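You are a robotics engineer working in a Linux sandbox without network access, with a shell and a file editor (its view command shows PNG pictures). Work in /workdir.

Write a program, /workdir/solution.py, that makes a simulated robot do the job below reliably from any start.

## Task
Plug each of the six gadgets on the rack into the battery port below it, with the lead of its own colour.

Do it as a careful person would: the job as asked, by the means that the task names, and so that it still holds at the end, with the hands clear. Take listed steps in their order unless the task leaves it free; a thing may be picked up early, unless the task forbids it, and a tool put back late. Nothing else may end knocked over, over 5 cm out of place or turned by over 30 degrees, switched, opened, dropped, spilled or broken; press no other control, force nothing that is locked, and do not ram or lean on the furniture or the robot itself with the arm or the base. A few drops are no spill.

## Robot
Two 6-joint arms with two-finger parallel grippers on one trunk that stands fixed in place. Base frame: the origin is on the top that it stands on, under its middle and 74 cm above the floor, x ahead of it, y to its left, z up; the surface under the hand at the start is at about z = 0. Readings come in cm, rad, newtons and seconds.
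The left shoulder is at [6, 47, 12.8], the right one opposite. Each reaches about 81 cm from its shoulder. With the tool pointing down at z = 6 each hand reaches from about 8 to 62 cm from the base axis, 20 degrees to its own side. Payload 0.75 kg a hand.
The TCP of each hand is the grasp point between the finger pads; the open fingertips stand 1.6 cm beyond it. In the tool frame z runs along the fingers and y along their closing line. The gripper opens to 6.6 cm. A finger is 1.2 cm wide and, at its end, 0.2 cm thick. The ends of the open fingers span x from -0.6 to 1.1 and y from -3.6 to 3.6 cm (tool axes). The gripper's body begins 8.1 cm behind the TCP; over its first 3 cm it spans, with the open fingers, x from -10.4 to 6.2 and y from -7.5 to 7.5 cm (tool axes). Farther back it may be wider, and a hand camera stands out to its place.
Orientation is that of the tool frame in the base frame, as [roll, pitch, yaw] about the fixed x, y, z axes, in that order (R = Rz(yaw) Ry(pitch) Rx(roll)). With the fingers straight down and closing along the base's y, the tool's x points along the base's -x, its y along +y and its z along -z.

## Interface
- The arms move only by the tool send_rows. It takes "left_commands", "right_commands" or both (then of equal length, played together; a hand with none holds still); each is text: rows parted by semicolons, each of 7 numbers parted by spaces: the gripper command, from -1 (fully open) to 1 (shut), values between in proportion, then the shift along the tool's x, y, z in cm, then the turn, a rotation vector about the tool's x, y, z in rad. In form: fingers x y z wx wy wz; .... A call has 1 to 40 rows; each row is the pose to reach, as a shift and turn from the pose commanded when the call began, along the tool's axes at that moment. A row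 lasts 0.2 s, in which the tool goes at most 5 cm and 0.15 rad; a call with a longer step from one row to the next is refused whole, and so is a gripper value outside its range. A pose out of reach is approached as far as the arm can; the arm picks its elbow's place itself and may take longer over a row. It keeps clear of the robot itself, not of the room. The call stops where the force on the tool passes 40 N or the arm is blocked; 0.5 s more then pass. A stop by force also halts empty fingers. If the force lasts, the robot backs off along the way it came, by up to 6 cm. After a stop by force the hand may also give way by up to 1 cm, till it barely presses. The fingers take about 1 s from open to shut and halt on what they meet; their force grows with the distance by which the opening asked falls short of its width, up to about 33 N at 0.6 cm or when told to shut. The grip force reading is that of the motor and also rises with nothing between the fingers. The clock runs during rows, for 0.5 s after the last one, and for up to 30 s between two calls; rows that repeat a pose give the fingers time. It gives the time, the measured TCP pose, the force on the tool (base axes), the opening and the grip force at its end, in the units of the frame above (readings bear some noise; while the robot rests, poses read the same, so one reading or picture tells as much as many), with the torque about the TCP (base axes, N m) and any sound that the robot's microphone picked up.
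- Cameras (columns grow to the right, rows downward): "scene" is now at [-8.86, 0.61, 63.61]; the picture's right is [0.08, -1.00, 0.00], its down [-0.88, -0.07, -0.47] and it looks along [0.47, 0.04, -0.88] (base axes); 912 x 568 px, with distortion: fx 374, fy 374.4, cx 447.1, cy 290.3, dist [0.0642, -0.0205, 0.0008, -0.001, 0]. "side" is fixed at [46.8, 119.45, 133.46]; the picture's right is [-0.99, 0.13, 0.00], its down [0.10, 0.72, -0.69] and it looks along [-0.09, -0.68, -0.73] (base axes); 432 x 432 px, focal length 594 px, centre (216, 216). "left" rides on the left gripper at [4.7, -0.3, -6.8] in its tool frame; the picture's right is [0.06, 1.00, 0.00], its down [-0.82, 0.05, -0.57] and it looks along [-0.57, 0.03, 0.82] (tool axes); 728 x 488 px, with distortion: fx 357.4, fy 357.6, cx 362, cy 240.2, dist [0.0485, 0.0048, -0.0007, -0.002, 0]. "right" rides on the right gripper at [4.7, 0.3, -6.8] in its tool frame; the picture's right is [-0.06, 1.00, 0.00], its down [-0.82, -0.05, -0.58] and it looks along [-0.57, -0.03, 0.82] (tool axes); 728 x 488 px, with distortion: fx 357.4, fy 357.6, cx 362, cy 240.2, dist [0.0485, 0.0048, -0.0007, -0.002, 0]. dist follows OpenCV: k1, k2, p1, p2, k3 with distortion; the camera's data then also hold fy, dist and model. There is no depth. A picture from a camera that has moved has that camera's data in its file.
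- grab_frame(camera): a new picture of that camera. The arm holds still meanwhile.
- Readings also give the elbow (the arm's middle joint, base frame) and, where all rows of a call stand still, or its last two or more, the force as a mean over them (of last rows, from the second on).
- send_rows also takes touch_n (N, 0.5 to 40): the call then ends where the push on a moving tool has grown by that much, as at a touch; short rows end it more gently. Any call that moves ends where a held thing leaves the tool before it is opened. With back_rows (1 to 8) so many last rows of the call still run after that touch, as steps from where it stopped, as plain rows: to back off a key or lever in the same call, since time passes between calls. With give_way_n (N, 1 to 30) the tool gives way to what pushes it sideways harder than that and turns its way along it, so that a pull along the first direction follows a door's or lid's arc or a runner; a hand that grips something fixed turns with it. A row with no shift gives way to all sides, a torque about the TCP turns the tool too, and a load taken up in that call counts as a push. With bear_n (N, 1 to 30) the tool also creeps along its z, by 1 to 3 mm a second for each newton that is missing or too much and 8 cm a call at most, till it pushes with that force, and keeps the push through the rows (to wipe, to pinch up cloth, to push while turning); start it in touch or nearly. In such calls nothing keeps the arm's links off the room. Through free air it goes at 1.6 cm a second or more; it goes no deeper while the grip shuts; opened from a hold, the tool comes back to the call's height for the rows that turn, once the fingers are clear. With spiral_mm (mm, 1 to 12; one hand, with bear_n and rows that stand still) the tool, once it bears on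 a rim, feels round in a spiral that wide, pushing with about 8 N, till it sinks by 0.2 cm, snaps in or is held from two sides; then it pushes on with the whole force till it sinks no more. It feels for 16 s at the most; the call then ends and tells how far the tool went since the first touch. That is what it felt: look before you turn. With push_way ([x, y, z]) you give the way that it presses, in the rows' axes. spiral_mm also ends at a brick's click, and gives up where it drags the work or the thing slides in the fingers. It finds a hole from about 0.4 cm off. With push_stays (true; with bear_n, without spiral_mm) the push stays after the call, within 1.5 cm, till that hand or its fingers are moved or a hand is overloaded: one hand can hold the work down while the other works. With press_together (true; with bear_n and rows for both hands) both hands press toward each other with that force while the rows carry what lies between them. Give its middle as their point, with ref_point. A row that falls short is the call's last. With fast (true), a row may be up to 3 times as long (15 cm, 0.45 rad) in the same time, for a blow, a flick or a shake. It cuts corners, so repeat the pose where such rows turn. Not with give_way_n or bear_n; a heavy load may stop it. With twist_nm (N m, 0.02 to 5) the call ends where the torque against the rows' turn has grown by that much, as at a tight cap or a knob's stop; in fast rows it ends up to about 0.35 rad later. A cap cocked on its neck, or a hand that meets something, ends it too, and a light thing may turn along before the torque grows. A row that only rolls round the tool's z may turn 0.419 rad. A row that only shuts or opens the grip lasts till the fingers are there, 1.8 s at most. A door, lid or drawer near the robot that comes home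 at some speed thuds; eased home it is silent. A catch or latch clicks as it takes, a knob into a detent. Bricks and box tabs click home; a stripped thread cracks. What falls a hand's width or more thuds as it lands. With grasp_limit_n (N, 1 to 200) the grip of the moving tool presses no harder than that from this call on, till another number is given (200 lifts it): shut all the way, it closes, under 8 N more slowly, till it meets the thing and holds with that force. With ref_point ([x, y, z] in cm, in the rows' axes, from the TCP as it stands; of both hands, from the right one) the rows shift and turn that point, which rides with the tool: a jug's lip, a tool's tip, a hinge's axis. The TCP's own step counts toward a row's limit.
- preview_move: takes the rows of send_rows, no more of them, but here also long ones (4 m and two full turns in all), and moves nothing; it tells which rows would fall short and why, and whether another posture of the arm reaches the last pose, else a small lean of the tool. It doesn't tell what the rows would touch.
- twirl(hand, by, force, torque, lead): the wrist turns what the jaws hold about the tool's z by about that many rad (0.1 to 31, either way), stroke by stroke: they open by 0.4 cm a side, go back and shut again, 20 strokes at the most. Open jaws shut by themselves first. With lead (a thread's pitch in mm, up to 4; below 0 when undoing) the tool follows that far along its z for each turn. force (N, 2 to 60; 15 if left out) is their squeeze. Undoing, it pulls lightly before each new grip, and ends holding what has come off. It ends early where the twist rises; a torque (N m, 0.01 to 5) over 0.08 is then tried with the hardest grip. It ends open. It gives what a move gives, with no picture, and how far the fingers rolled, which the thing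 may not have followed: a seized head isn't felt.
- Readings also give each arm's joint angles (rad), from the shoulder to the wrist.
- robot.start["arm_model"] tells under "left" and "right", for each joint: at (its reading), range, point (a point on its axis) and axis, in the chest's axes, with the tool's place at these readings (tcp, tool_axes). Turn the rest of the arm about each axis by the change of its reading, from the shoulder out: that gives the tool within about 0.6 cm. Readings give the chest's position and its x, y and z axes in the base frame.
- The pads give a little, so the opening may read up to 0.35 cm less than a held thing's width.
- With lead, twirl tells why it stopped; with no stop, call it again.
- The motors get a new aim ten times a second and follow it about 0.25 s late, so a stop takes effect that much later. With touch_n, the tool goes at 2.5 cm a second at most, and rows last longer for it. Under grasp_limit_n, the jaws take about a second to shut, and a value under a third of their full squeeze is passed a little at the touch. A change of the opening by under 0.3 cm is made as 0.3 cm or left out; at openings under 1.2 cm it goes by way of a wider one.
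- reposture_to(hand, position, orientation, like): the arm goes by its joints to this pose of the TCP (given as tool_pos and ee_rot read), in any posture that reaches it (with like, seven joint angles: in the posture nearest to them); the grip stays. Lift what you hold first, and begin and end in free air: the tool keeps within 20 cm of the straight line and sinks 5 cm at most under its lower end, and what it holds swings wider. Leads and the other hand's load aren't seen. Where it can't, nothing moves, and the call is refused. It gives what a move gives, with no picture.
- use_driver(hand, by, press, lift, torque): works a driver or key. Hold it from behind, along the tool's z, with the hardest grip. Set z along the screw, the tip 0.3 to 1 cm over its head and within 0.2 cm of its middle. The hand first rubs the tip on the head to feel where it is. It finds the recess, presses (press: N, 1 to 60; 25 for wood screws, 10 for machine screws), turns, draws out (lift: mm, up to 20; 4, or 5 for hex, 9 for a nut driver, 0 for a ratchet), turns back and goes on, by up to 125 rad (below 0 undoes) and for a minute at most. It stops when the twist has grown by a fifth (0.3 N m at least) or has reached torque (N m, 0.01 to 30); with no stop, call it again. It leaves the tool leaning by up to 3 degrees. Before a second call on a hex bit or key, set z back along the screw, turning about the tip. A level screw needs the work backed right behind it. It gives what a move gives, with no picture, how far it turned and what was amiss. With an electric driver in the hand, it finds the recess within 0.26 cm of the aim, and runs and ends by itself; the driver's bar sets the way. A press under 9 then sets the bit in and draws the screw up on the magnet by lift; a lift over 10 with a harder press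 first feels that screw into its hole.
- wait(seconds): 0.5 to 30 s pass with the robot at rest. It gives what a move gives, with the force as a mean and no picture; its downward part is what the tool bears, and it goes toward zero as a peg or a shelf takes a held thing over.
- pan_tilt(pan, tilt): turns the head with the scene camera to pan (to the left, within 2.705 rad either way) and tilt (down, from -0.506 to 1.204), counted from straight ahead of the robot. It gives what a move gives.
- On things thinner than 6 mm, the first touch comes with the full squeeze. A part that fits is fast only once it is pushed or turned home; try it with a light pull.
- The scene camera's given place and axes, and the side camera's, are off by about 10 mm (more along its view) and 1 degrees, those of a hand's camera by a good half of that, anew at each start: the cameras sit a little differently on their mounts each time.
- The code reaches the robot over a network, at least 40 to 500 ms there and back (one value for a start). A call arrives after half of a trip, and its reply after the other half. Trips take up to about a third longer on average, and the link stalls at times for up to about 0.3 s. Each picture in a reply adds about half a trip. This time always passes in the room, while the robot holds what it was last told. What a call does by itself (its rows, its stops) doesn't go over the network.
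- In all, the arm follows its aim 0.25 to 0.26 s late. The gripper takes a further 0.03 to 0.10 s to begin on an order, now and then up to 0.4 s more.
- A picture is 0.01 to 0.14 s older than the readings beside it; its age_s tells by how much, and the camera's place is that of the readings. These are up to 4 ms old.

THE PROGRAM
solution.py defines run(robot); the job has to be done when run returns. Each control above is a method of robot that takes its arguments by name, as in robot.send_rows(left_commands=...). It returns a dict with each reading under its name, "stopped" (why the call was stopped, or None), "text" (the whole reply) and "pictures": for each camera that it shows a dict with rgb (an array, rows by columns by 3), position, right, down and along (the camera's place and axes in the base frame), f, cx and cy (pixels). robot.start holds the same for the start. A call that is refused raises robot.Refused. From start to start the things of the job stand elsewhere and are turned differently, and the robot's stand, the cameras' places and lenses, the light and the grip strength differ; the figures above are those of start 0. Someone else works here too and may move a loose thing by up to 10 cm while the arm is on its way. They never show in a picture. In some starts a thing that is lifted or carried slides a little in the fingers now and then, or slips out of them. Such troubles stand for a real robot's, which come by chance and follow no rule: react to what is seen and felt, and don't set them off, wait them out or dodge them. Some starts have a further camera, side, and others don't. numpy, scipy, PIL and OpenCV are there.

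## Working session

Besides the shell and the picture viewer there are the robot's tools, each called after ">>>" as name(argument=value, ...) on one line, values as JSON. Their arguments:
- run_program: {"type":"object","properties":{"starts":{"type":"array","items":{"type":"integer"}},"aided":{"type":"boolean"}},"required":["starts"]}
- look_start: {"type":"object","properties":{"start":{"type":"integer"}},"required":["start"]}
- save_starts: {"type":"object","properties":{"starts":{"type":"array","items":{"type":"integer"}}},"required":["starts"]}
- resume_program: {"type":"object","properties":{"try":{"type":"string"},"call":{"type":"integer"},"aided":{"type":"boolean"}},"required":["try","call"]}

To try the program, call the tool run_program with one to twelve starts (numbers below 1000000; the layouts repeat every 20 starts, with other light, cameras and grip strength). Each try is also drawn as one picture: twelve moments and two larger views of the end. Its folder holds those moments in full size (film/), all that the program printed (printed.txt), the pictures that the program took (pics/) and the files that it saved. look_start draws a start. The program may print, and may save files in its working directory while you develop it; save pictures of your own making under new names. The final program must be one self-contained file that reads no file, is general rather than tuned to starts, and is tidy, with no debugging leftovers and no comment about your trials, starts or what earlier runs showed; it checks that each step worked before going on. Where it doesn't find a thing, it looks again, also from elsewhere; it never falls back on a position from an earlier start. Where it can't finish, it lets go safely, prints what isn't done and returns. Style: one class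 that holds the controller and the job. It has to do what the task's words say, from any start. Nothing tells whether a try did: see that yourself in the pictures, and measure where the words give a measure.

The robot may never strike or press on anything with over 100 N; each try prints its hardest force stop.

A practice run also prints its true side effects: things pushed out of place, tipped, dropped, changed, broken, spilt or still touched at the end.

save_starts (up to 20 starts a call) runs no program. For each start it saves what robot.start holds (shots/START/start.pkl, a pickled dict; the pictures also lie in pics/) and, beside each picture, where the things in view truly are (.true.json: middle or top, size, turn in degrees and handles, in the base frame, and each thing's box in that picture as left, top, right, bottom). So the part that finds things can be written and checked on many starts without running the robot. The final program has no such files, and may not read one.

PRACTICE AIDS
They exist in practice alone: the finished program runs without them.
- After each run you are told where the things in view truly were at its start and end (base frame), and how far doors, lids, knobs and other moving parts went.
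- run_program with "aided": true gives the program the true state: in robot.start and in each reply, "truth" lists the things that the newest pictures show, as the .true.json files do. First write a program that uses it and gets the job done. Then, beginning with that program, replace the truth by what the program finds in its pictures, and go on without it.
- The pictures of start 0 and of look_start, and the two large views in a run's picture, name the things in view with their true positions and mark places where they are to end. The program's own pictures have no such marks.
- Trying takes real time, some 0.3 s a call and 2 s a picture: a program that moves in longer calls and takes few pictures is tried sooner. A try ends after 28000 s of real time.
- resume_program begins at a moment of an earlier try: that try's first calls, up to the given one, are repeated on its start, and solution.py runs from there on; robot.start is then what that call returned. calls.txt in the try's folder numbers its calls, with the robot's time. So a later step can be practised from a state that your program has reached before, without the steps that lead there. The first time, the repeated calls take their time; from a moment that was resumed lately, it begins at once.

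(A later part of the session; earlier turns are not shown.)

View /tmp/b.png

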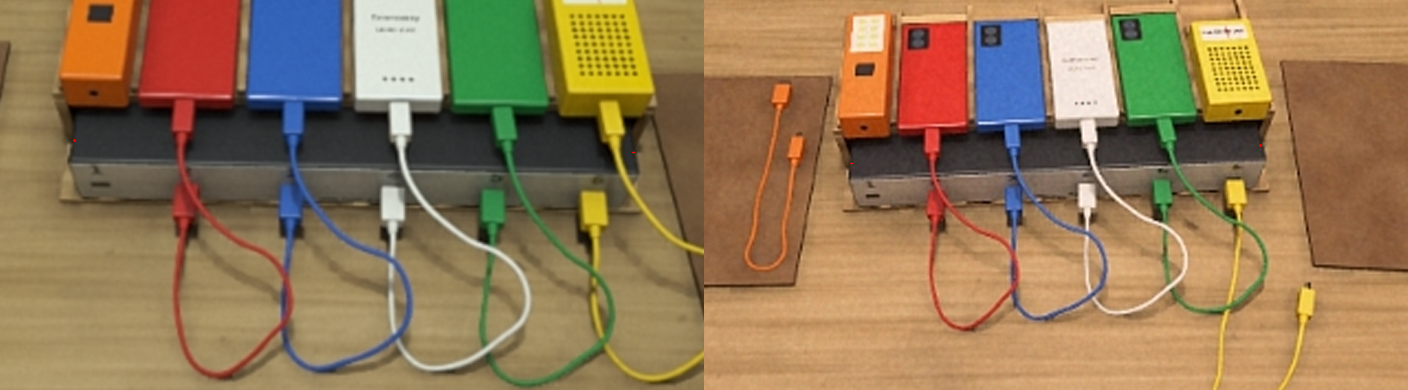

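```bash
cd /workdir && ls && ls src dev && wc -l src/*.py && cat src/consts.py && cat dev/build.py dev/full.py dev/hooks.py
```

```text
dev
pics
runs
shots
show_truth.py
solution.py
src
src_v015
start0
dev:
an1.py
av.pkl
avg.py
ba0.py
ba1.py
build.py
cal.pkl
cal1.py
cal2.py
calls.py
col.py
ed.py
fake.py
full.py
hooks.py
hov.py
id1.py
id2.py
id3.py
kin.py
lib.py
mont.py
p1_geo.py
pl1.py
plot.py
poses2.pkl
rack0.py
rl.py
seat.py
showlog.py
slide.py
snaps.py
steps.py
t1.py
t2.py
t3.py
t4.py
tips.py
tips2.py
tries.py
win.py
xbase.py
zoom.py

src:
a_geo.py
b_rack.py
b_see.py
c_job.py
consts.py
  150 src/a_geo.py
  178 src/b_rack.py
  138 src/b_see.py
  620 src/c_job.py
   67 src/consts.py
 1153 total

# Colours as (log red/green, log green/blue), with that of the table top for reference.
HUES = {'orange': (0.68, 0.87), 'red': (1.1, 0.1), 'blue': (-0.47, -0.54),
        'white': (0.02, 0.05), 'green': (-0.8, 0.58), 'yellow': (0.15, 1.25)}
WOOD = np.array([0.19, 0.35])

# The rack: for each gadget its own port and the battery port below it.
RACK_HALF_WIDTH = 23
LEDGE_HEIGHT = 5.8
PORT_Y = (18.3, 11.9, 4.3, -3.0, -10.3, -17.5)
BATTERY_PORTS = {colour: np.array([0.0, y, 3.0]) for colour, y in zip(HUES, PORT_Y)}
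GADGET_PORTS = {colour: BATTERY_PORTS[colour] + (3.7, 0, up) for colour, up in zip(HUES, (6, 5, 5, 5.2, 5, 5.8))}
GADGET_PLUGS = dict(zip(HUES, ('round', 'narrow', 'narrow', 'narrow', 'narrow', 'round')))
PORT_SIZES = {'wide': (1.33, 0.555), 'narrow': (0.94, 0.35), 'round': (0.65, 0.65)}
# Strokes of the numerals over the battery ports, in tenths of a millimetre.
NUMERAL_RISE = 1.935
NUMERALS = (
    ((-40, 31), (1, 47), (1, -41), (-38, -41), (27, -41)),
    ((-34, 30), (-25, 42), (-4, 47), (17, 41), (26, 25), (17, 6), (-21, -20), (-35, -41), (30, -41)),
    ((-33, 32), (-20, 44), (-1, 47), (19, 41), (26, 27), (15, 10), (-8, 4), (17, -3), (28, -20), (19, -37),
     (-2, -42), (-23, -38), (-35, -26)),
    ((14, -41), (14, 47), (5, 47), (-40, -19), (33, -19)),
    ((27, 48), (-27, 48), (-31, 5), (2, 14), (22, 5), (30, -14), (21, -36), (-1, -43), (-22, -39), (-33, -27)),
    ((24, 37), (0, 47), (-22, 38), (-33, 10), (-31, -20), (-20, -38), (0, -43), (20, -35), (26, -15), (19, 5),
     (0, 12), (-30, -2)))
FACE_CELL = 0.03

# Plugs: length, width and height of the body, and length of the metal tip.
BODIES = {'wide': (2.8, 1.7, 1.2), 'narrow': (2.8, 1.4, 1.2), 'round': (2.8, 1.3, 1.2)}
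TIP_LENGTHS = {'wide': 0.9, 'narrow': 0.6, 'round': 1.0}
EDGE_RADIUS = 0.15

# An open finger in the tool frame: the middle of its tip, and its outline as the hand camera sees it.
FINGERTIP = np.array([0.47, 3.3, 1.62])
PINCH = FINGERTIP * (1, 0, 1)
FINGER_OUTLINE = FINGERTIP + np.array([(-1.03, 0, -3), (-0.51, 0, 0), (0.51, 0, 0), (1.03, 2, -3)])

FULL_OPENING = 6.6
PAD_GIVE = 0.115
PICK_TILT = 0.2
# How far the fingertips reach below the middle of a plug that they hold.
GRIP_DEPTH = 0.25
ROW_TIME = 0.2
# The soft joints: N m for each rad that a joint is behind its aim; the rad that it sags for each cm by which the tool
# stands out from it; and the rad that it takes to overcome its friction, bare and for each rad of sag.
STIFFNESS = np.array([60, 280, 280, 60, 120, 7])
SAG = np.array([0, 0.4, 0.27, 0.5, 0.45, 0]) / 1000
FRICTION = np.array([3, 1.5, 1.5, 2.5, 3, 2]) / 1000
LOAD_FRICTION = np.array([0, 0.62, 0.62, 0, 0, 0])
# The most, in rad, by which a lasting push may bend a joint; at a little more the robot drops its aim.
BEND_LIMIT = 0.085
# Height of a held plug at which the rest of its lead hangs clear of everything on the table.
CARRY_HEIGHT = 42
# Where the loose plug of a lead that is laid out comes to lie, counted from its battery port.
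LOOSE_END = np.array([-12.7, -3, -2.4])
# The pushes on a plug, in newtons; for distances from the rack's middle, the push that it takes without being held;
# and the forces with which the other hand holds it down, and down and back.
PUSHES = (3, 8, 12, 15, 18, 21, 24, 27, 30)
UNHELD_PUSH = (5, 12, 17), (18.5, 13, 9)
HOLD_DOWN = (0, 0, -24)
HOLD_BACK = (-8, 0, -24)
# How far below a port's middle a plug is aimed, as it rides up under the push, and the places (y, z) tried around that.
AIM_BELOW = {'wide': 0.04, 'narrow': 0.13, 'round': 0.06}
SEARCH = ((0, 0), (0, -0.17), (0, 0.2), (0.28, 0), (-0.28, 0))
# How far a plug's pose may be from its first guess, on the table and in the fingers.
LYING_SPREAD = (1, 1, 0.15, 0.02, 0.02, 0.3)
HELD_SPREAD = (0.3, 0.1, 0.1, 0.005, 0.05, 0.01)
import sys,os
def source(*extra):
    d='/workdir/src/'
    s=open(d+'a_geo.py').read().replace('#CONSTANTS\n',open(d+'consts.py').read())
    for f in ('b_see.py','b_rack.py','c_job.py'):
        if os.path.exists(d+f): s+=open(d+f).read()
    for f in extra: s+='\n\n'+open(f).read()
    return s
if __name__=='__main__':
    open('/workdir/solution.py','w').write(source(*sys.argv[1:])); compile(source(*sys.argv[1:]),'solution.py','exec')
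def run(robot):
    global J
    J = Logged(robot)
    try: J.run()
    finally: J.save()
import pickle, time, traceback
np.set_printoptions(precision=2, suppress=True, linewidth=200)
LOG = []
_print = print
def print(*a):
    LOG.append(dict(t='print', text=' '.join(map(str, a)))); _print(round(J.reply['time_s']), ' '.join(map(str, a))[:130])
_fit_plug = fit_outline
def fit_outline(v, colour, kind, start, spread, *a, **k):
    r = _fit_plug(v, colour, kind, start, spread, *a, **k)
    LOG.append(dict(t='fit', views=[(v.idx, v.pose, v.wood)], colour=colour, size=BODIES[kind], start=start, spread=spread, pose=r[0], share=r[1], by=[f.name for f in traceback.extract_stack()[:-1] if f.name[0] != '<' and f.name != 'fit_plug'][-1]))
    return r
class Logged(LeadPlugger):
    n = 0
    truth = {}
    def grab(self, camera):
        r = self.robot.grab_frame(camera=camera); v = make_view(r['pictures'][camera]); self.n += 1; v.idx = self.n
        self.truth = {t['name']: t for t in r.get('truth', [])}
        LOG.append(dict(t='pic', idx=self.n, cam=camera, pic={k: x for k, x in r['pictures'][camera].items() if k != 'rgb'}, truth=self.truth, keys=list(r), heard=r.get('heard'), time=self.reply['time_s'],
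                        tools={a.name: self.tool(a) for a in self.arms}, q={a.name: a.q for a in self.arms}, width={a.name: a.width for a in self.arms}))
        return v
    def send(self, arm, aims, **o):
        q0, a0 = arm.q, arm.aim
        try: return super().send(arm, aims, **o)
        finally:
            LOG.append(dict(t='send', arm=arm.name, q0=q0, q=arm.q, aim0=a0, aims=aims[-4:], known=arm.aim_known, tool=self.tool(arm), o=o, held=arm.held and arm.held.pose,
                            by=[f.name for f in traceback.extract_stack() if f.name not in ('send', 'move', 'press', 'set_fingers')][-1],
                            reply={k: x for k, x in self.reply.items() if k not in ('pictures', 'truth')}))
    def move(self, arm, *goals, **o):
        r = super().move(arm, *goals, **o)
        LOG[-1]['goal'] = goals[-1]
        return r
    def press(self, arm, goal, force=(0, 0, 0)):
        try: return super().press(arm, goal, force)
        finally: LOG[-1]['force'] = force[0] or min(force[2], 0) / 100; LOG[-1]['goal'] = goal
    def set_on(self, arm, port):
        LOG.append(dict(t='port', port=port)); return super().set_on(arm, port)
    def overview(self, *a):
        v = super().overview(*a); LOG.append(dict(t='over', idx=v.idx, pose=v.pose, rack=self.rack, wood=v.wood)); return v
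    def connect(self, colour, kind):
        LOG.append(dict(t='step', colour=colour, kind=kind, time=self.reply['time_s'])); return super().connect(colour, kind)
    def survey(self, arm):
        super().survey(arm)
        e = self.calibrate(arm)
        LOG.append(dict(t='cal', arm=arm.name, rack=arm.rack, offsets=arm.offsets, mount=arm.mount, chain=arm.chain, wood=arm.wood, scene=self.rack, tips=arm.fingertips, given_mount=arm.given_mount,
                        rms=e.std() * 1.5, errors=arm.errors, sightings=[(v.idx, v.q, p, u) for v, p, u in arm.sightings]))
    def save(self):
        pickle.dump(LOG, open('log.pkl', 'wb'))
```

```bash
cd /workdir && cat src/a_geo.py src/b_see.py
```

```text
"""Connects six gadgets on a rack to the battery ports below them, each with the lead of its own colour.

Lengths are in cm. The rack frame has its origin on the table under the middle of the battery's face, with x into
the rack, y to the left and z up. A plug's frame sits in the middle of its body, with x toward its tip and z across
its flat sides.
"""
import re
from contextlib import suppress
from itertools import product
from types import SimpleNamespace

import cv2
import numpy as np
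from scipy.spatial.transform import Rotation

inv = np.linalg.inv
norm = np.linalg.norm
#CONSTANTS


# ---------------------------------------------------------------------------------------------------- geometry

def pose(xyz=(0, 0, 0), rotvec=(0, 0, 0)):
    """4 x 4 pose from a position and a rotation vector."""
    out = np.eye(4)
    out[:3, :3] = cv2.Rodrigues(np.array(rotvec, float))[0]
    out[:3, 3] = xyz
    return out


def twist(frame):
    """Position and rotation vector of a pose, as six numbers."""
    return np.r_[frame[:3, 3], Rotation.from_matrix(frame[:3, :3]).as_rotvec()]


def gap(start, end):
    """Shift and turn, in the outer axes, that lead from one pose to another."""
    return np.r_[end[:3, 3] - start[:3, 3], twist(end @ inv(start))[3:]]


def moved(frame, shift=(0, 0, 0), turn=(0, 0, 0)):
    """The pose shifted, and turned about its own origin, in the outer axes."""
    out = pose(rotvec=turn) @ frame
    out[:3, 3] = frame[:3, 3] + shift
    return out


def carry(frame, points):
    return np.asarray(points, float) @ frame[:3, :3].T + frame[:3, 3]


def heading(frame):
    return np.arctan2(frame[1, 0], frame[0, 0])


def hand_pose(xyz, yaw=0.0, tilt=0.0):
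    """Tool pose with the fingers down and the camera behind them; tilt swings the fingers forward."""
    return pose(xyz, (0, 0, yaw)) @ pose(rotvec=(0, np.pi - tilt, 0))


def solve(misfit, x, spread, tolerances=(30, 10, 4, 2, 2)):
    """Robust Gauss-Newton fit of x, which is expected to lie within spread of zero."""
    x = np.array(x, float)
    prior = np.diag(1 / np.square(spread))
    for tolerance in tolerances:
        r = misfit(x)
        slope = np.stack([(misfit(x + step) - r).ravel() / 1e-5 for step in np.eye(len(x)) * 1e-5], 1)
        weight = np.repeat(1 / (1 + np.mean(r.reshape(len(r), -1) ** 2, 1) / tolerance ** 2), r.size // len(r))
        x -= np.linalg.solve(slope.T * weight @ slope + prior, slope.T @ (weight * r.ravel()) + prior @ x)
    return x


# -------------------------------------------------------------------------------------------------- kinematics

def make_chain(model, chest):
    """The six moving joints of an arm, in the base frame."""
    joints = [i for i, (low, high) in enumerate(model['range']) if high > low]
    at, limits, points, axes = (np.array(model[key], float)[joints] for key in ('at', 'range', 'point', 'axis'))
    tool = pose(np.add(model['tcp'], chest), Rotation.from_matrix(np.transpose(model['tool_axes'])).as_rotvec())
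    return SimpleNamespace(joints=joints, at=at, limits=limits, points=points + chest, tool=tool,
                           axes=axes / norm(axes, axis=1, keepdims=True))


def forward(chain, q, with_jacobian=False):
    frame, axes, points = np.eye(4), [], []
    for axis, point, angle in zip(chain.axes, chain.points, q - chain.at):
        axes.append(frame[:3, :3] @ axis)
        points.append(carry(frame, point))
        step = pose(rotvec=axis * angle)
        step[:3, 3] = point - step[:3, :3] @ point
        frame = frame @ step
    tool = frame @ chain.tool
    return (tool, np.c_[np.cross(axes, tool[:3, 3] - points), axes].T) if with_jacobian else tool


def inverse(chain, goal, q):
    """Joint angles near q that give the pose; None where there are none."""
    for _ in range(40):
        tool, jacobian = forward(chain, q, True)
        step = np.linalg.lstsq(jacobian, gap(tool, goal), rcond=None)[0]
        q = q + step / max(1, np.abs(step).max() / 0.3)
        if np.abs(step).max() < 1e-4:
            return q
    return None


def softness(chain, q):
    """What has to be added to the joints' aims against gravity, and what more either way against friction."""
    sag = SAG * forward(chain, q, True)[1][2]
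    return sag, FRICTION + LOAD_FRICTION * np.abs(sag)


# ----------------------------------------------------------------------------------------------------- cameras

def make_view(picture):
    axes = np.c_[picture['right'], picture['down'], picture['along']]
    given = pose(picture['position'], Rotation.from_matrix(axes).as_rotvec())
    return SimpleNamespace(rgb=np.ascontiguousarray(picture['rgb'], np.float32), given=given, pose=given, wood=WOOD,
                           f=np.array([picture['f'], picture.get('fy', picture['f'])]),
                           centre=np.array([picture['cx'], picture['cy']]),
                           dist=np.array(picture.get('dist', np.zeros(5)), float))


def project(view, points, camera=None):
    """Pixels of points, given in the frame in which the camera has its pose."""
    q = carry(inv(view.pose if camera is None else camera), points)
    x, y = np.moveaxis(np.clip(q[..., :2] / np.maximum(q[..., 2:], 1e-3), -1.6, 1.6), -1, 0)
    k1, k2, p1, p2, k3 = view.dist
    r = x * x + y * y
    s = 1 + r * (k1 + r * (k2 + r * k3))
    return np.stack([x * s + 2 * p1 * x * y + p2 * (r + 2 * x * x),
                     y * s + 2 * p2 * x * y + p1 * (r + 2 * y * y)], -1) * view.f + view.centre


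def sample(image, pixels):
    """Image values at a 2-D array of pixels; zero outside the picture."""
    return cv2.remap(image, pixels.astype(np.float32), None, cv2.INTER_LINEAR)


def inside(view, pixels, margin=1):
    return np.all((pixels >= margin) & (pixels <= np.array(view.rgb.shape[1::-1]) - 1 - margin), -1)


def peak_offset(before, peak, after):
    return 0.5 * (before - after) / (before - 2 * peak + after - 1e-9)


def chroma(rgb):
    level = np.log(rgb + 15)
    return level[..., :2] - level[..., 1:]


def likeness(rgb, colour, wood):
    """How far colours lie on the way from that of the table (0) to the named one (1)."""
    way = HUES[colour] - WOOD
    off = (chroma(rgb) - wood) / (way @ way)
    along = off @ way
    return np.minimum(along, 3 - along) - np.abs(off @ (-way[1], way[0]))


def colour_map(view, colour):
    """For each pixel, from 0 to 1, whether it shows the named colour."""
    rgb = cv2.GaussianBlur(view.rgb, (0, 0), 0.8)
    share = np.clip(likeness(rgb, colour, view.wood) * 4 - 1, 0, 1)
    if colour == 'white':
        share *= np.clip((rgb[..., 1] - 25) / 20, 0, 1)
    return share.astype(np.float32)


# ------------------------------------------------------------------------------------------------------- plugs

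def rest_height(plug):
    """Height at which a plug is likely to lie: on a mat beside the rack, or else on the bare table."""
    return 1.2 if abs(plug[1, 3]) > RACK_HALF_WIDTH + 1 else 0.6


def spot_plugs(view, colour, middle, reach, count=4):
    """Likely plugs of a colour that lie level, within reach (x, y) of a point and off the rack, best first."""
    cell = 0.2
    xs, ys = (np.arange(-r - 5, r + 5, cell) + m for r, m in zip(reach, middle))
    grid = np.stack(np.meshgrid(xs, ys, middle[2], indexing='ij'), -1)[:, :, 0]
    plan = sample(colour_map(view, colour), project(view, grid))
    x, y = np.mgrid[-22:23, -22:23] * cell
    yaws = np.arange(-18, 18) * np.pi / 18
    scores = []
    for yaw in yaws:
        along, across = x * np.cos(yaw) + y * np.sin(yaw), np.abs(y * np.cos(yaw) - x * np.sin(yaw))
        body = (np.abs(along) < 1.3) * (across < 0.65) * (0.1 + across)
        sides = (np.abs(along) < 2.2) & (np.abs(across - 1.6) < 0.3)
        cord = (np.abs(along + 2.5) < 0.6) & (across < 0.3)
        ahead = (np.abs(along - 2.7) < 0.6) & (across < 0.5)
        kernel = sum(weight * part / part.sum() for weight, part in ((1, body), (-1, sides), (0.3, cord), (-0.3, ahead)))
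        scores.append(cv2.filter2D(plan, -1, kernel, borderType=cv2.BORDER_CONSTANT))
    best, which = np.max(scores, 0), np.argmax(scores, 0)
    best[np.any(np.abs(grid - middle)[..., :2] > reach, -1)] = 0
    sights = view.pose[:3, 3] - grid
    for rise in (0, 4, 8):
        passing = grid + sights * rise / sights[..., 2:]
        best[(passing[..., 0] > -3.5) & (np.abs(passing[..., 1]) < RACK_HALF_WIDTH - 2)] = 0
    found = []
    while len(found) < count and best.max() > 0.35:
        at = np.unravel_index(best.argmax(), best.shape)
        found.append(SimpleNamespace(pose=pose(grid[at], (0, 0, yaws[which[at]])), score=best[at]))
        best[norm(grid - grid[at], axis=-1) < 3.5] = 0
    return found


def plug_outline(size, eye, pale):
    """Points on the outline of a plug's body seen from the eye, with outward and lengthwise directions.

    A pale body looks like its metal tip, so of its front only the shoulders are given.
    """
    half = np.array(size) / 2 - EDGE_RADIUS
    rows = []
    for axis, signs in product(range(3), product((-1, 1), repeat=2)):
        corner = np.insert(signs, axis, 0)
        if np.sum(corner * eye > half) != 1:
            continue
        way, pieces = np.eye(3)[axis], int(half[axis] / (0.13, 0.08, 0.13)[axis])
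        for place in (np.arange(pieces) + 0.5) / pieces * 2 - 1:
            point = (corner + way * place) * half
            out = np.cross(way, point - eye)
            out *= np.sign(out @ corner) / norm(out)
            shoulder = pale and corner[0] > 0 and axis == 1
            if shoulder:
                point[1] = np.copysign(half[1] + 0.02, place)
            rows.append((point + out * EDGE_RADIUS, out, way * (0.3 if shoulder else 1)))
    points, outward, lengthwise = np.moveaxis(rows, 1, 0)
    sleeve = np.outer(-size[0] / 2 - np.arange(0, 2, 0.2), (1, 0, 0)) - eye
    sights = (points - eye) / norm(points - eye, axis=1, keepdims=True)
    free = norm(np.cross(sights[:, None], sleeve), axis=-1).min(1) > 0.4
    return points[free], outward[free], lengthwise[free]


def plug_edges(view, colour, plug, outline, span):
    """How far outside each outline point the plug's colour ends, and how plainly."""
    points, outward, lengthwise = (part[:, None, None] for part in outline)
    step, window = 0.01, 18
    offsets = np.arange(-round(span / step) - window, round(span / step) + window + 1) * step
    strips = points + outward * offsets[:, None] + lengthwise * np.linspace(-0.1, 0.1, 5)[:, None, None]
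    pixels = project(view, carry(plug, strips))
    profile = sample(view.rgb, pixels.reshape(-1, len(offsets), 2)).reshape(*strips.shape).mean(1)
    profile = cv2.GaussianBlur(profile, (13, 1), 2)
    share = np.clip(likeness(profile, colour, view.wood) * 2, 0, 1)
    if colour == 'white':
        blue = profile[..., 2]
        share = np.clip(blue / np.percentile(blue[:, :window], 70) * 1.4, 0, 1) * (1 + share) / 2
    total = np.cumsum(share, 1)
    drop = (2 * total[:, window:-window] - total[:, :-2 * window] - total[:, 2 * window:]) / window
    change = norm(np.gradient(np.sqrt(profile + 15), axis=1), axis=-1)[:, window:-window]
    best = np.argmax(np.maximum(drop, 0) ** 2 * change, 1)
    plain = drop[np.arange(len(best)), best] * inside(view, pixels).all((1, 2))
    return offsets[window + best], plain


def fit_outline(view, colour, kind, start, spread, spans=(0.6, 0.3, 0.12)):
    """Pose of a plug within the spread of the start pose, and the share of its outline that the picture bears out."""
    def placed(x):
        return start @ pose(x[:3], x[3:])

    def misfit(x):
        return np.sum((project(view, carry(placed(x), points)) - seen) * normals, 1) / 0.03

    x = np.zeros(6)
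    for span in spans:
        plug = placed(x)
        outline = plug_outline(BODIES[kind], carry(inv(plug), view.pose[:3, 3]), colour == 'white')
        offsets, plain = plug_edges(view, colour, plug, outline, span)
        points, outward, lengthwise, offsets = (part[plain > 0.2] for part in (*outline, offsets))
        if len(points) < 8:
            return start, 0.0
        edge = points + outward * offsets[:, None]
        seen, out, along = (project(view, carry(plug, edge + 0.01 * way)) for way in (0, outward, lengthwise))
        normals = (along - seen)[:, ::-1] * (1, -1)
        normals *= 0.01 / np.sum(normals * (out - seen), 1, keepdims=True)
        x = solve(misfit, x, spread, (span * 25, span * 12, span * 12))
    return placed(x), np.sum(1 / (1 + (misfit(x) / 2.5) ** 2)) / len(plain)


def fit_plug(view, colour, kind, start, spread):
    """Like fit_outline, but goes on from each result for as long as that fits plainly better."""
    best = fit_outline(view, colour, kind, start, spread)
    while 0.4 < best[1] < 0.9:
        again = fit_outline(view, colour, kind, best[0], spread)
        if again[1] < best[1] + 0.015:
            break
        best = again
    return best
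```

```bash
cd /workdir && cat src/b_rack.py
```

```text
# ------------------------------------------------------------------------------------------ rack and fingertips

def port_of(colour, kind):
    return (BATTERY_PORTS if kind == 'wide' else GADGET_PORTS)[colour]


def face_grid(half_width, half_height):
    """Offsets from a point of the rack's front to the cells of an upright picture around it."""
    y, z = np.meshgrid(*(-np.arange(-half, half + 1) * FACE_CELL for half in (half_width, half_height)))
    return np.stack([0 * y, y, z], -1)


def make_marks():
    """The ports and numerals on the rack's front, each with a picture of how it looks."""
    def port(kind):
        half = np.array(PORT_SIZES[kind]) / 2
        offsets = np.abs(face_grid(*np.round((half + 0.27) / FACE_CELL))[..., 1:])
        outside = norm(offsets, axis=-1) - half[0] if kind == 'round' else np.max(offsets - half, -1)
        return np.clip(outside / FACE_CELL + 0.5, 0, 1).astype(np.float32)

    marks = []
    for colour, strokes in zip(HUES, NUMERALS):
        numeral = cv2.polylines(np.ones((111, 123), np.float32), [np.array(strokes) * (1, -1) + (61, 55)], False, 0, 16)
        marks += [SimpleNamespace(at=GADGET_PORTS[colour], look=port(GADGET_PLUGS[colour]), colour=colour),
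                  SimpleNamespace(at=BATTERY_PORTS[colour], look=port('wide'), colour=None),
                  SimpleNamespace(at=BATTERY_PORTS[colour] + (0, 0, NUMERAL_RISE), colour=None,
                                  look=cv2.resize(numeral, (41, 37), interpolation=cv2.INTER_AREA))]
    return marks


MARKS = make_marks()


def contrast_weights(colour):
    """Weights of red, green and blue that set a colour off from what is darker or greyer."""
    red_green, green_blue = HUES[colour]
    rgb = np.exp(np.float32([red_green + green_blue, green_blue, 0]))
    return rgb / rgb.mean() - np.float32(0.85)


def match_mark(view, mark, span):
    """The point, within span of a mark and in its plane, at which it shows best, and how well it matches there."""
    pixels = project(view, mark.at + np.diag((0, FACE_CELL, FACE_CELL)))
    far = span > 3
    if not inside(view, pixels[0], 5) or far and mark.colour in (None, 'white'):
        return mark.at, 0
    blur = 1 / np.maximum(norm(pixels[1:] - pixels[0], axis=1), 0.05)
    look = cv2.GaussianBlur(mark.look, (0, 0), blur[0], sigmaY=blur[1], borderType=cv2.BORDER_REPLICATE)
    k = int(span / FACE_CELL)
    face = sample(view.rgb, project(view, mark.at + face_grid(look.shape[1] // 2 + k, look.shape[0] // 2 + k)))
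    match = cv2.matchTemplate(face @ contrast_weights(mark.colour or 'white'), look, cv2.TM_CCOEFF_NORMED)
    if far:
        around = sample(colour_map(view, mark.colour), project(view, mark.at + face_grid(k, k)))
        match *= cv2.blur(around, (70, 30)) > 0.5
    i, j = np.unravel_index(match.argmax(), match.shape)
    if not (0 < i < 2 * k and 0 < j < 2 * k):
        return mark.at, 0
    shift = (0, j - k + peak_offset(*match[i, j - 1:j + 2]), i - k + peak_offset(*match[i - 1:i + 2, j]))
    return mark.at - np.array(shift) * FACE_CELL, match[i, j]


def sight_rack(view, spans, spread=(1.5, 1.5, 1.5, 0.07, 0.07, 0.07), least=0.75):
    """Corrects the view's pose by the rack's marks. Gives the marks that agree and their pixels."""
    def misfit(x):
        return (project(view, points, start @ pose(x[:3], x[3:])) - pixels) / 0.5

    start, x = view.pose, np.zeros(6)
    for span in spans:
        found = [(mark.at, *match_mark(view, mark, span)) for mark in MARKS]
        found = [(point, project(view, seen)) for point, seen, match in found if match > least]
        if not found:
            return np.zeros((0, 3)), np.zeros((0, 2))
        points, pixels = (np.array(part) for part in zip(*found))
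        x = solve(misfit, x, spread, (100, 30, 10, 4, 2, 2))
        view.pose = start @ pose(x[:3], x[3:])
    agree = norm(misfit(x), axis=1) < 4
    return points[agree], pixels[agree]


def sight_port(view, port):
    """Where a port shows from close by; where the picture is not plain, its place on the rack."""
    eye = view.pose[:3, 3]
    seen, match = match_mark(view, min(MARKS, key=lambda mark: norm(mark.at - port)), 0.6)
    if match < 0.7:
        return port
    height = np.clip(seen[2], port[2] - 0.1, port[2] + 0.05)
    return eye + (seen - eye) * (height - eye[2]) / (seen[2] - eye[2])


def search_table(score, start, stages):
    """The pose on the table, near the start (x, y, yaw), with the best score.

    The score is told how to place points at all poses of a stage, which is a count and a size of steps.
    """
    def place(points):
        x, y, z = np.transpose(points)
        cos, sin = np.cos(tries[:, 2:]), np.sin(tries[:, 2:])
        return np.stack([tries[:, :1] + cos * x - sin * y, tries[:, 1:2] + sin * x + cos * y, z + 0 * cos], -1)

    for counts, steps in stages:
        tries = start + np.array(list(product(*(range(-n, n + 1) for n in counts)))) * steps
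        start = tries[np.argmax(score(place))]
    return pose((*start[:2], 0), (0, 0, start[2]))


def spot_rack(view):
    """Rough pose of the rack in the base frame, from the row of coloured gadgets."""
    def score(place):
        return sum(sample(share, project(view, place(rows[:, :3]), view.given)) @ rows[:, 3] for rows, share in probes)

    probes = []
    for colour, (x, y, z) in GADGET_PORTS.items():
        if colour != 'white':
            half, top = 1.6 if colour == 'orange' else 2.8, 2 * z - 7.5
            rows = [(x + deep, y + off, top, 1) for deep in (0.3, 2.8, 5.3) for off in (-half, 0, half)]
            rows += [(x, y + off, 7.9, 1) for off in (-half, half)]
            rows += [(x, y + off, 6.7, -0.5) for off in (-half, 0, half)]
            rows += [(x + 1.3, y + off, top, -0.5) for off in (-half - 1.3, half + 1.3)]
            probes.append((np.array(rows), cv2.GaussianBlur(colour_map(view, colour), (0, 0), 1.5)))
    return search_table(score, (33, 0, 0), (((12, 16, 6), (1.5, 1.5, 0.06)), ((5, 5, 4), (0.3, 0.3, 0.015))))


def rack_shift(first, later, known):
    """How the rack has moved between two pictures from the same place, in its frame at the first.

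    The known shift is kept unless another one fits plainly better.
    """
    def score(place):
        return np.mean(1 / (1 + np.sum((sample(now, project(first, place(points))) - looks) ** 2, -1) / 0.08), 1)

    section = (0, 1.8), (0, 5), (1.5, LEDGE_HEIGHT), (3.7, 8), (5.5, 8.8), (10, 8.8), (15, 8.8)
    points = np.array([(x, y, z) for x, z in section for y in np.arange(-21, 21, 0.7)])
    shift = known
    for counts, step in (((9, 9, 6), 1.2), ((4, 4, 4), 0.4), ((4, 4, 4), 0.1)):
        then, now = (np.log(cv2.GaussianBlur(view.rgb, (0, 0), 1 + 2 * step) + 30) for view in (first, later))
        looks = sample(then, project(first, points[None]))
        shift = search_table(score, twist(shift)[[0, 1, 5]], [(counts, (step, step, step / 20))])
    new, old = score(lambda points: np.array([carry(shift, points), carry(known, points)]))
    return shift if new > max(0.45, old + 0.04) else known


def shows_plugged(view, colour, kind):
    """Whether the plug's colour shows where its body stands out from its port."""
    top = port_of(colour, kind) + np.array([[(x, y, 0.6) for x in (-2.3, -1.9, -1.5) for y in (-0.25, 0, 0.25)]])
    return sample(colour_map(view, colour), project(view, top)).mean() > 0.5


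def table_colour(view):
    """How the bare table before the rack looks to this camera."""
    pixels = project(view, np.stack(np.meshgrid(np.arange(-16, -2, 0.5), np.arange(-20, 20, 0.5), 0), -1)[:, :, 0])
    rgb = sample(cv2.blur(view.rgb, (5, 5)), pixels)[inside(view, pixels)]
    hues = chroma(rgb[(rgb[:, 1] > 60) & (rgb[:, 0] < 240)])
    hues = hues[norm(hues - WOOD, axis=1) < 0.25]
    return np.median(hues, 0) if len(hues) > 20 else WOOD


def spot_fingertips(views, mount):
    """Pixels of the two open fingertips, which alone stay sharp in the mean of several pictures."""
    def fine(image):
        return image - cv2.GaussianBlur(image, (0, 0), 5)

    mean = np.log(np.mean([view.rgb.max(2) for view in views], 0) + 10)
    half, span, found = 40, 75, []
    for mirror in ((1, -1, 1), (1, 1, 1)):
        tip = project(views[0], FINGERTIP * mirror, mount)
        outline = (project(views[0], FINGER_OUTLINE * mirror, mount) - tip + half + 0.5) * 4 - 0.5
        look = cv2.fillPoly(np.ones((8 * half + 4,) * 2, np.float32), [np.round(outline).astype(np.int32)], 0)
        look = cv2.GaussianBlur(cv2.resize(look, None, fx=0.25, fy=0.25, interpolation=cv2.INTER_AREA), (0, 0), 1)
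        patch = cv2.getRectSubPix(mean, (2 * (half + span) + 1,) * 2, tuple(np.round(tip)))
        match = cv2.matchTemplate(fine(patch), fine(look), cv2.TM_CCOEFF_NORMED)
        i, j = np.add(np.unravel_index(match[1:-1, 1:-1].argmax(), (2 * span - 1,) * 2), 1)
        if match[i, j] < 0.35:
            raise RuntimeError('a fingertip does not show in its camera')
        found.append(np.round(tip) - span + (j + peak_offset(*match[i, j - 1:j + 2]),
                                             i + peak_offset(*match[i - 1:i + 2, j])))
    return np.array(found)
```

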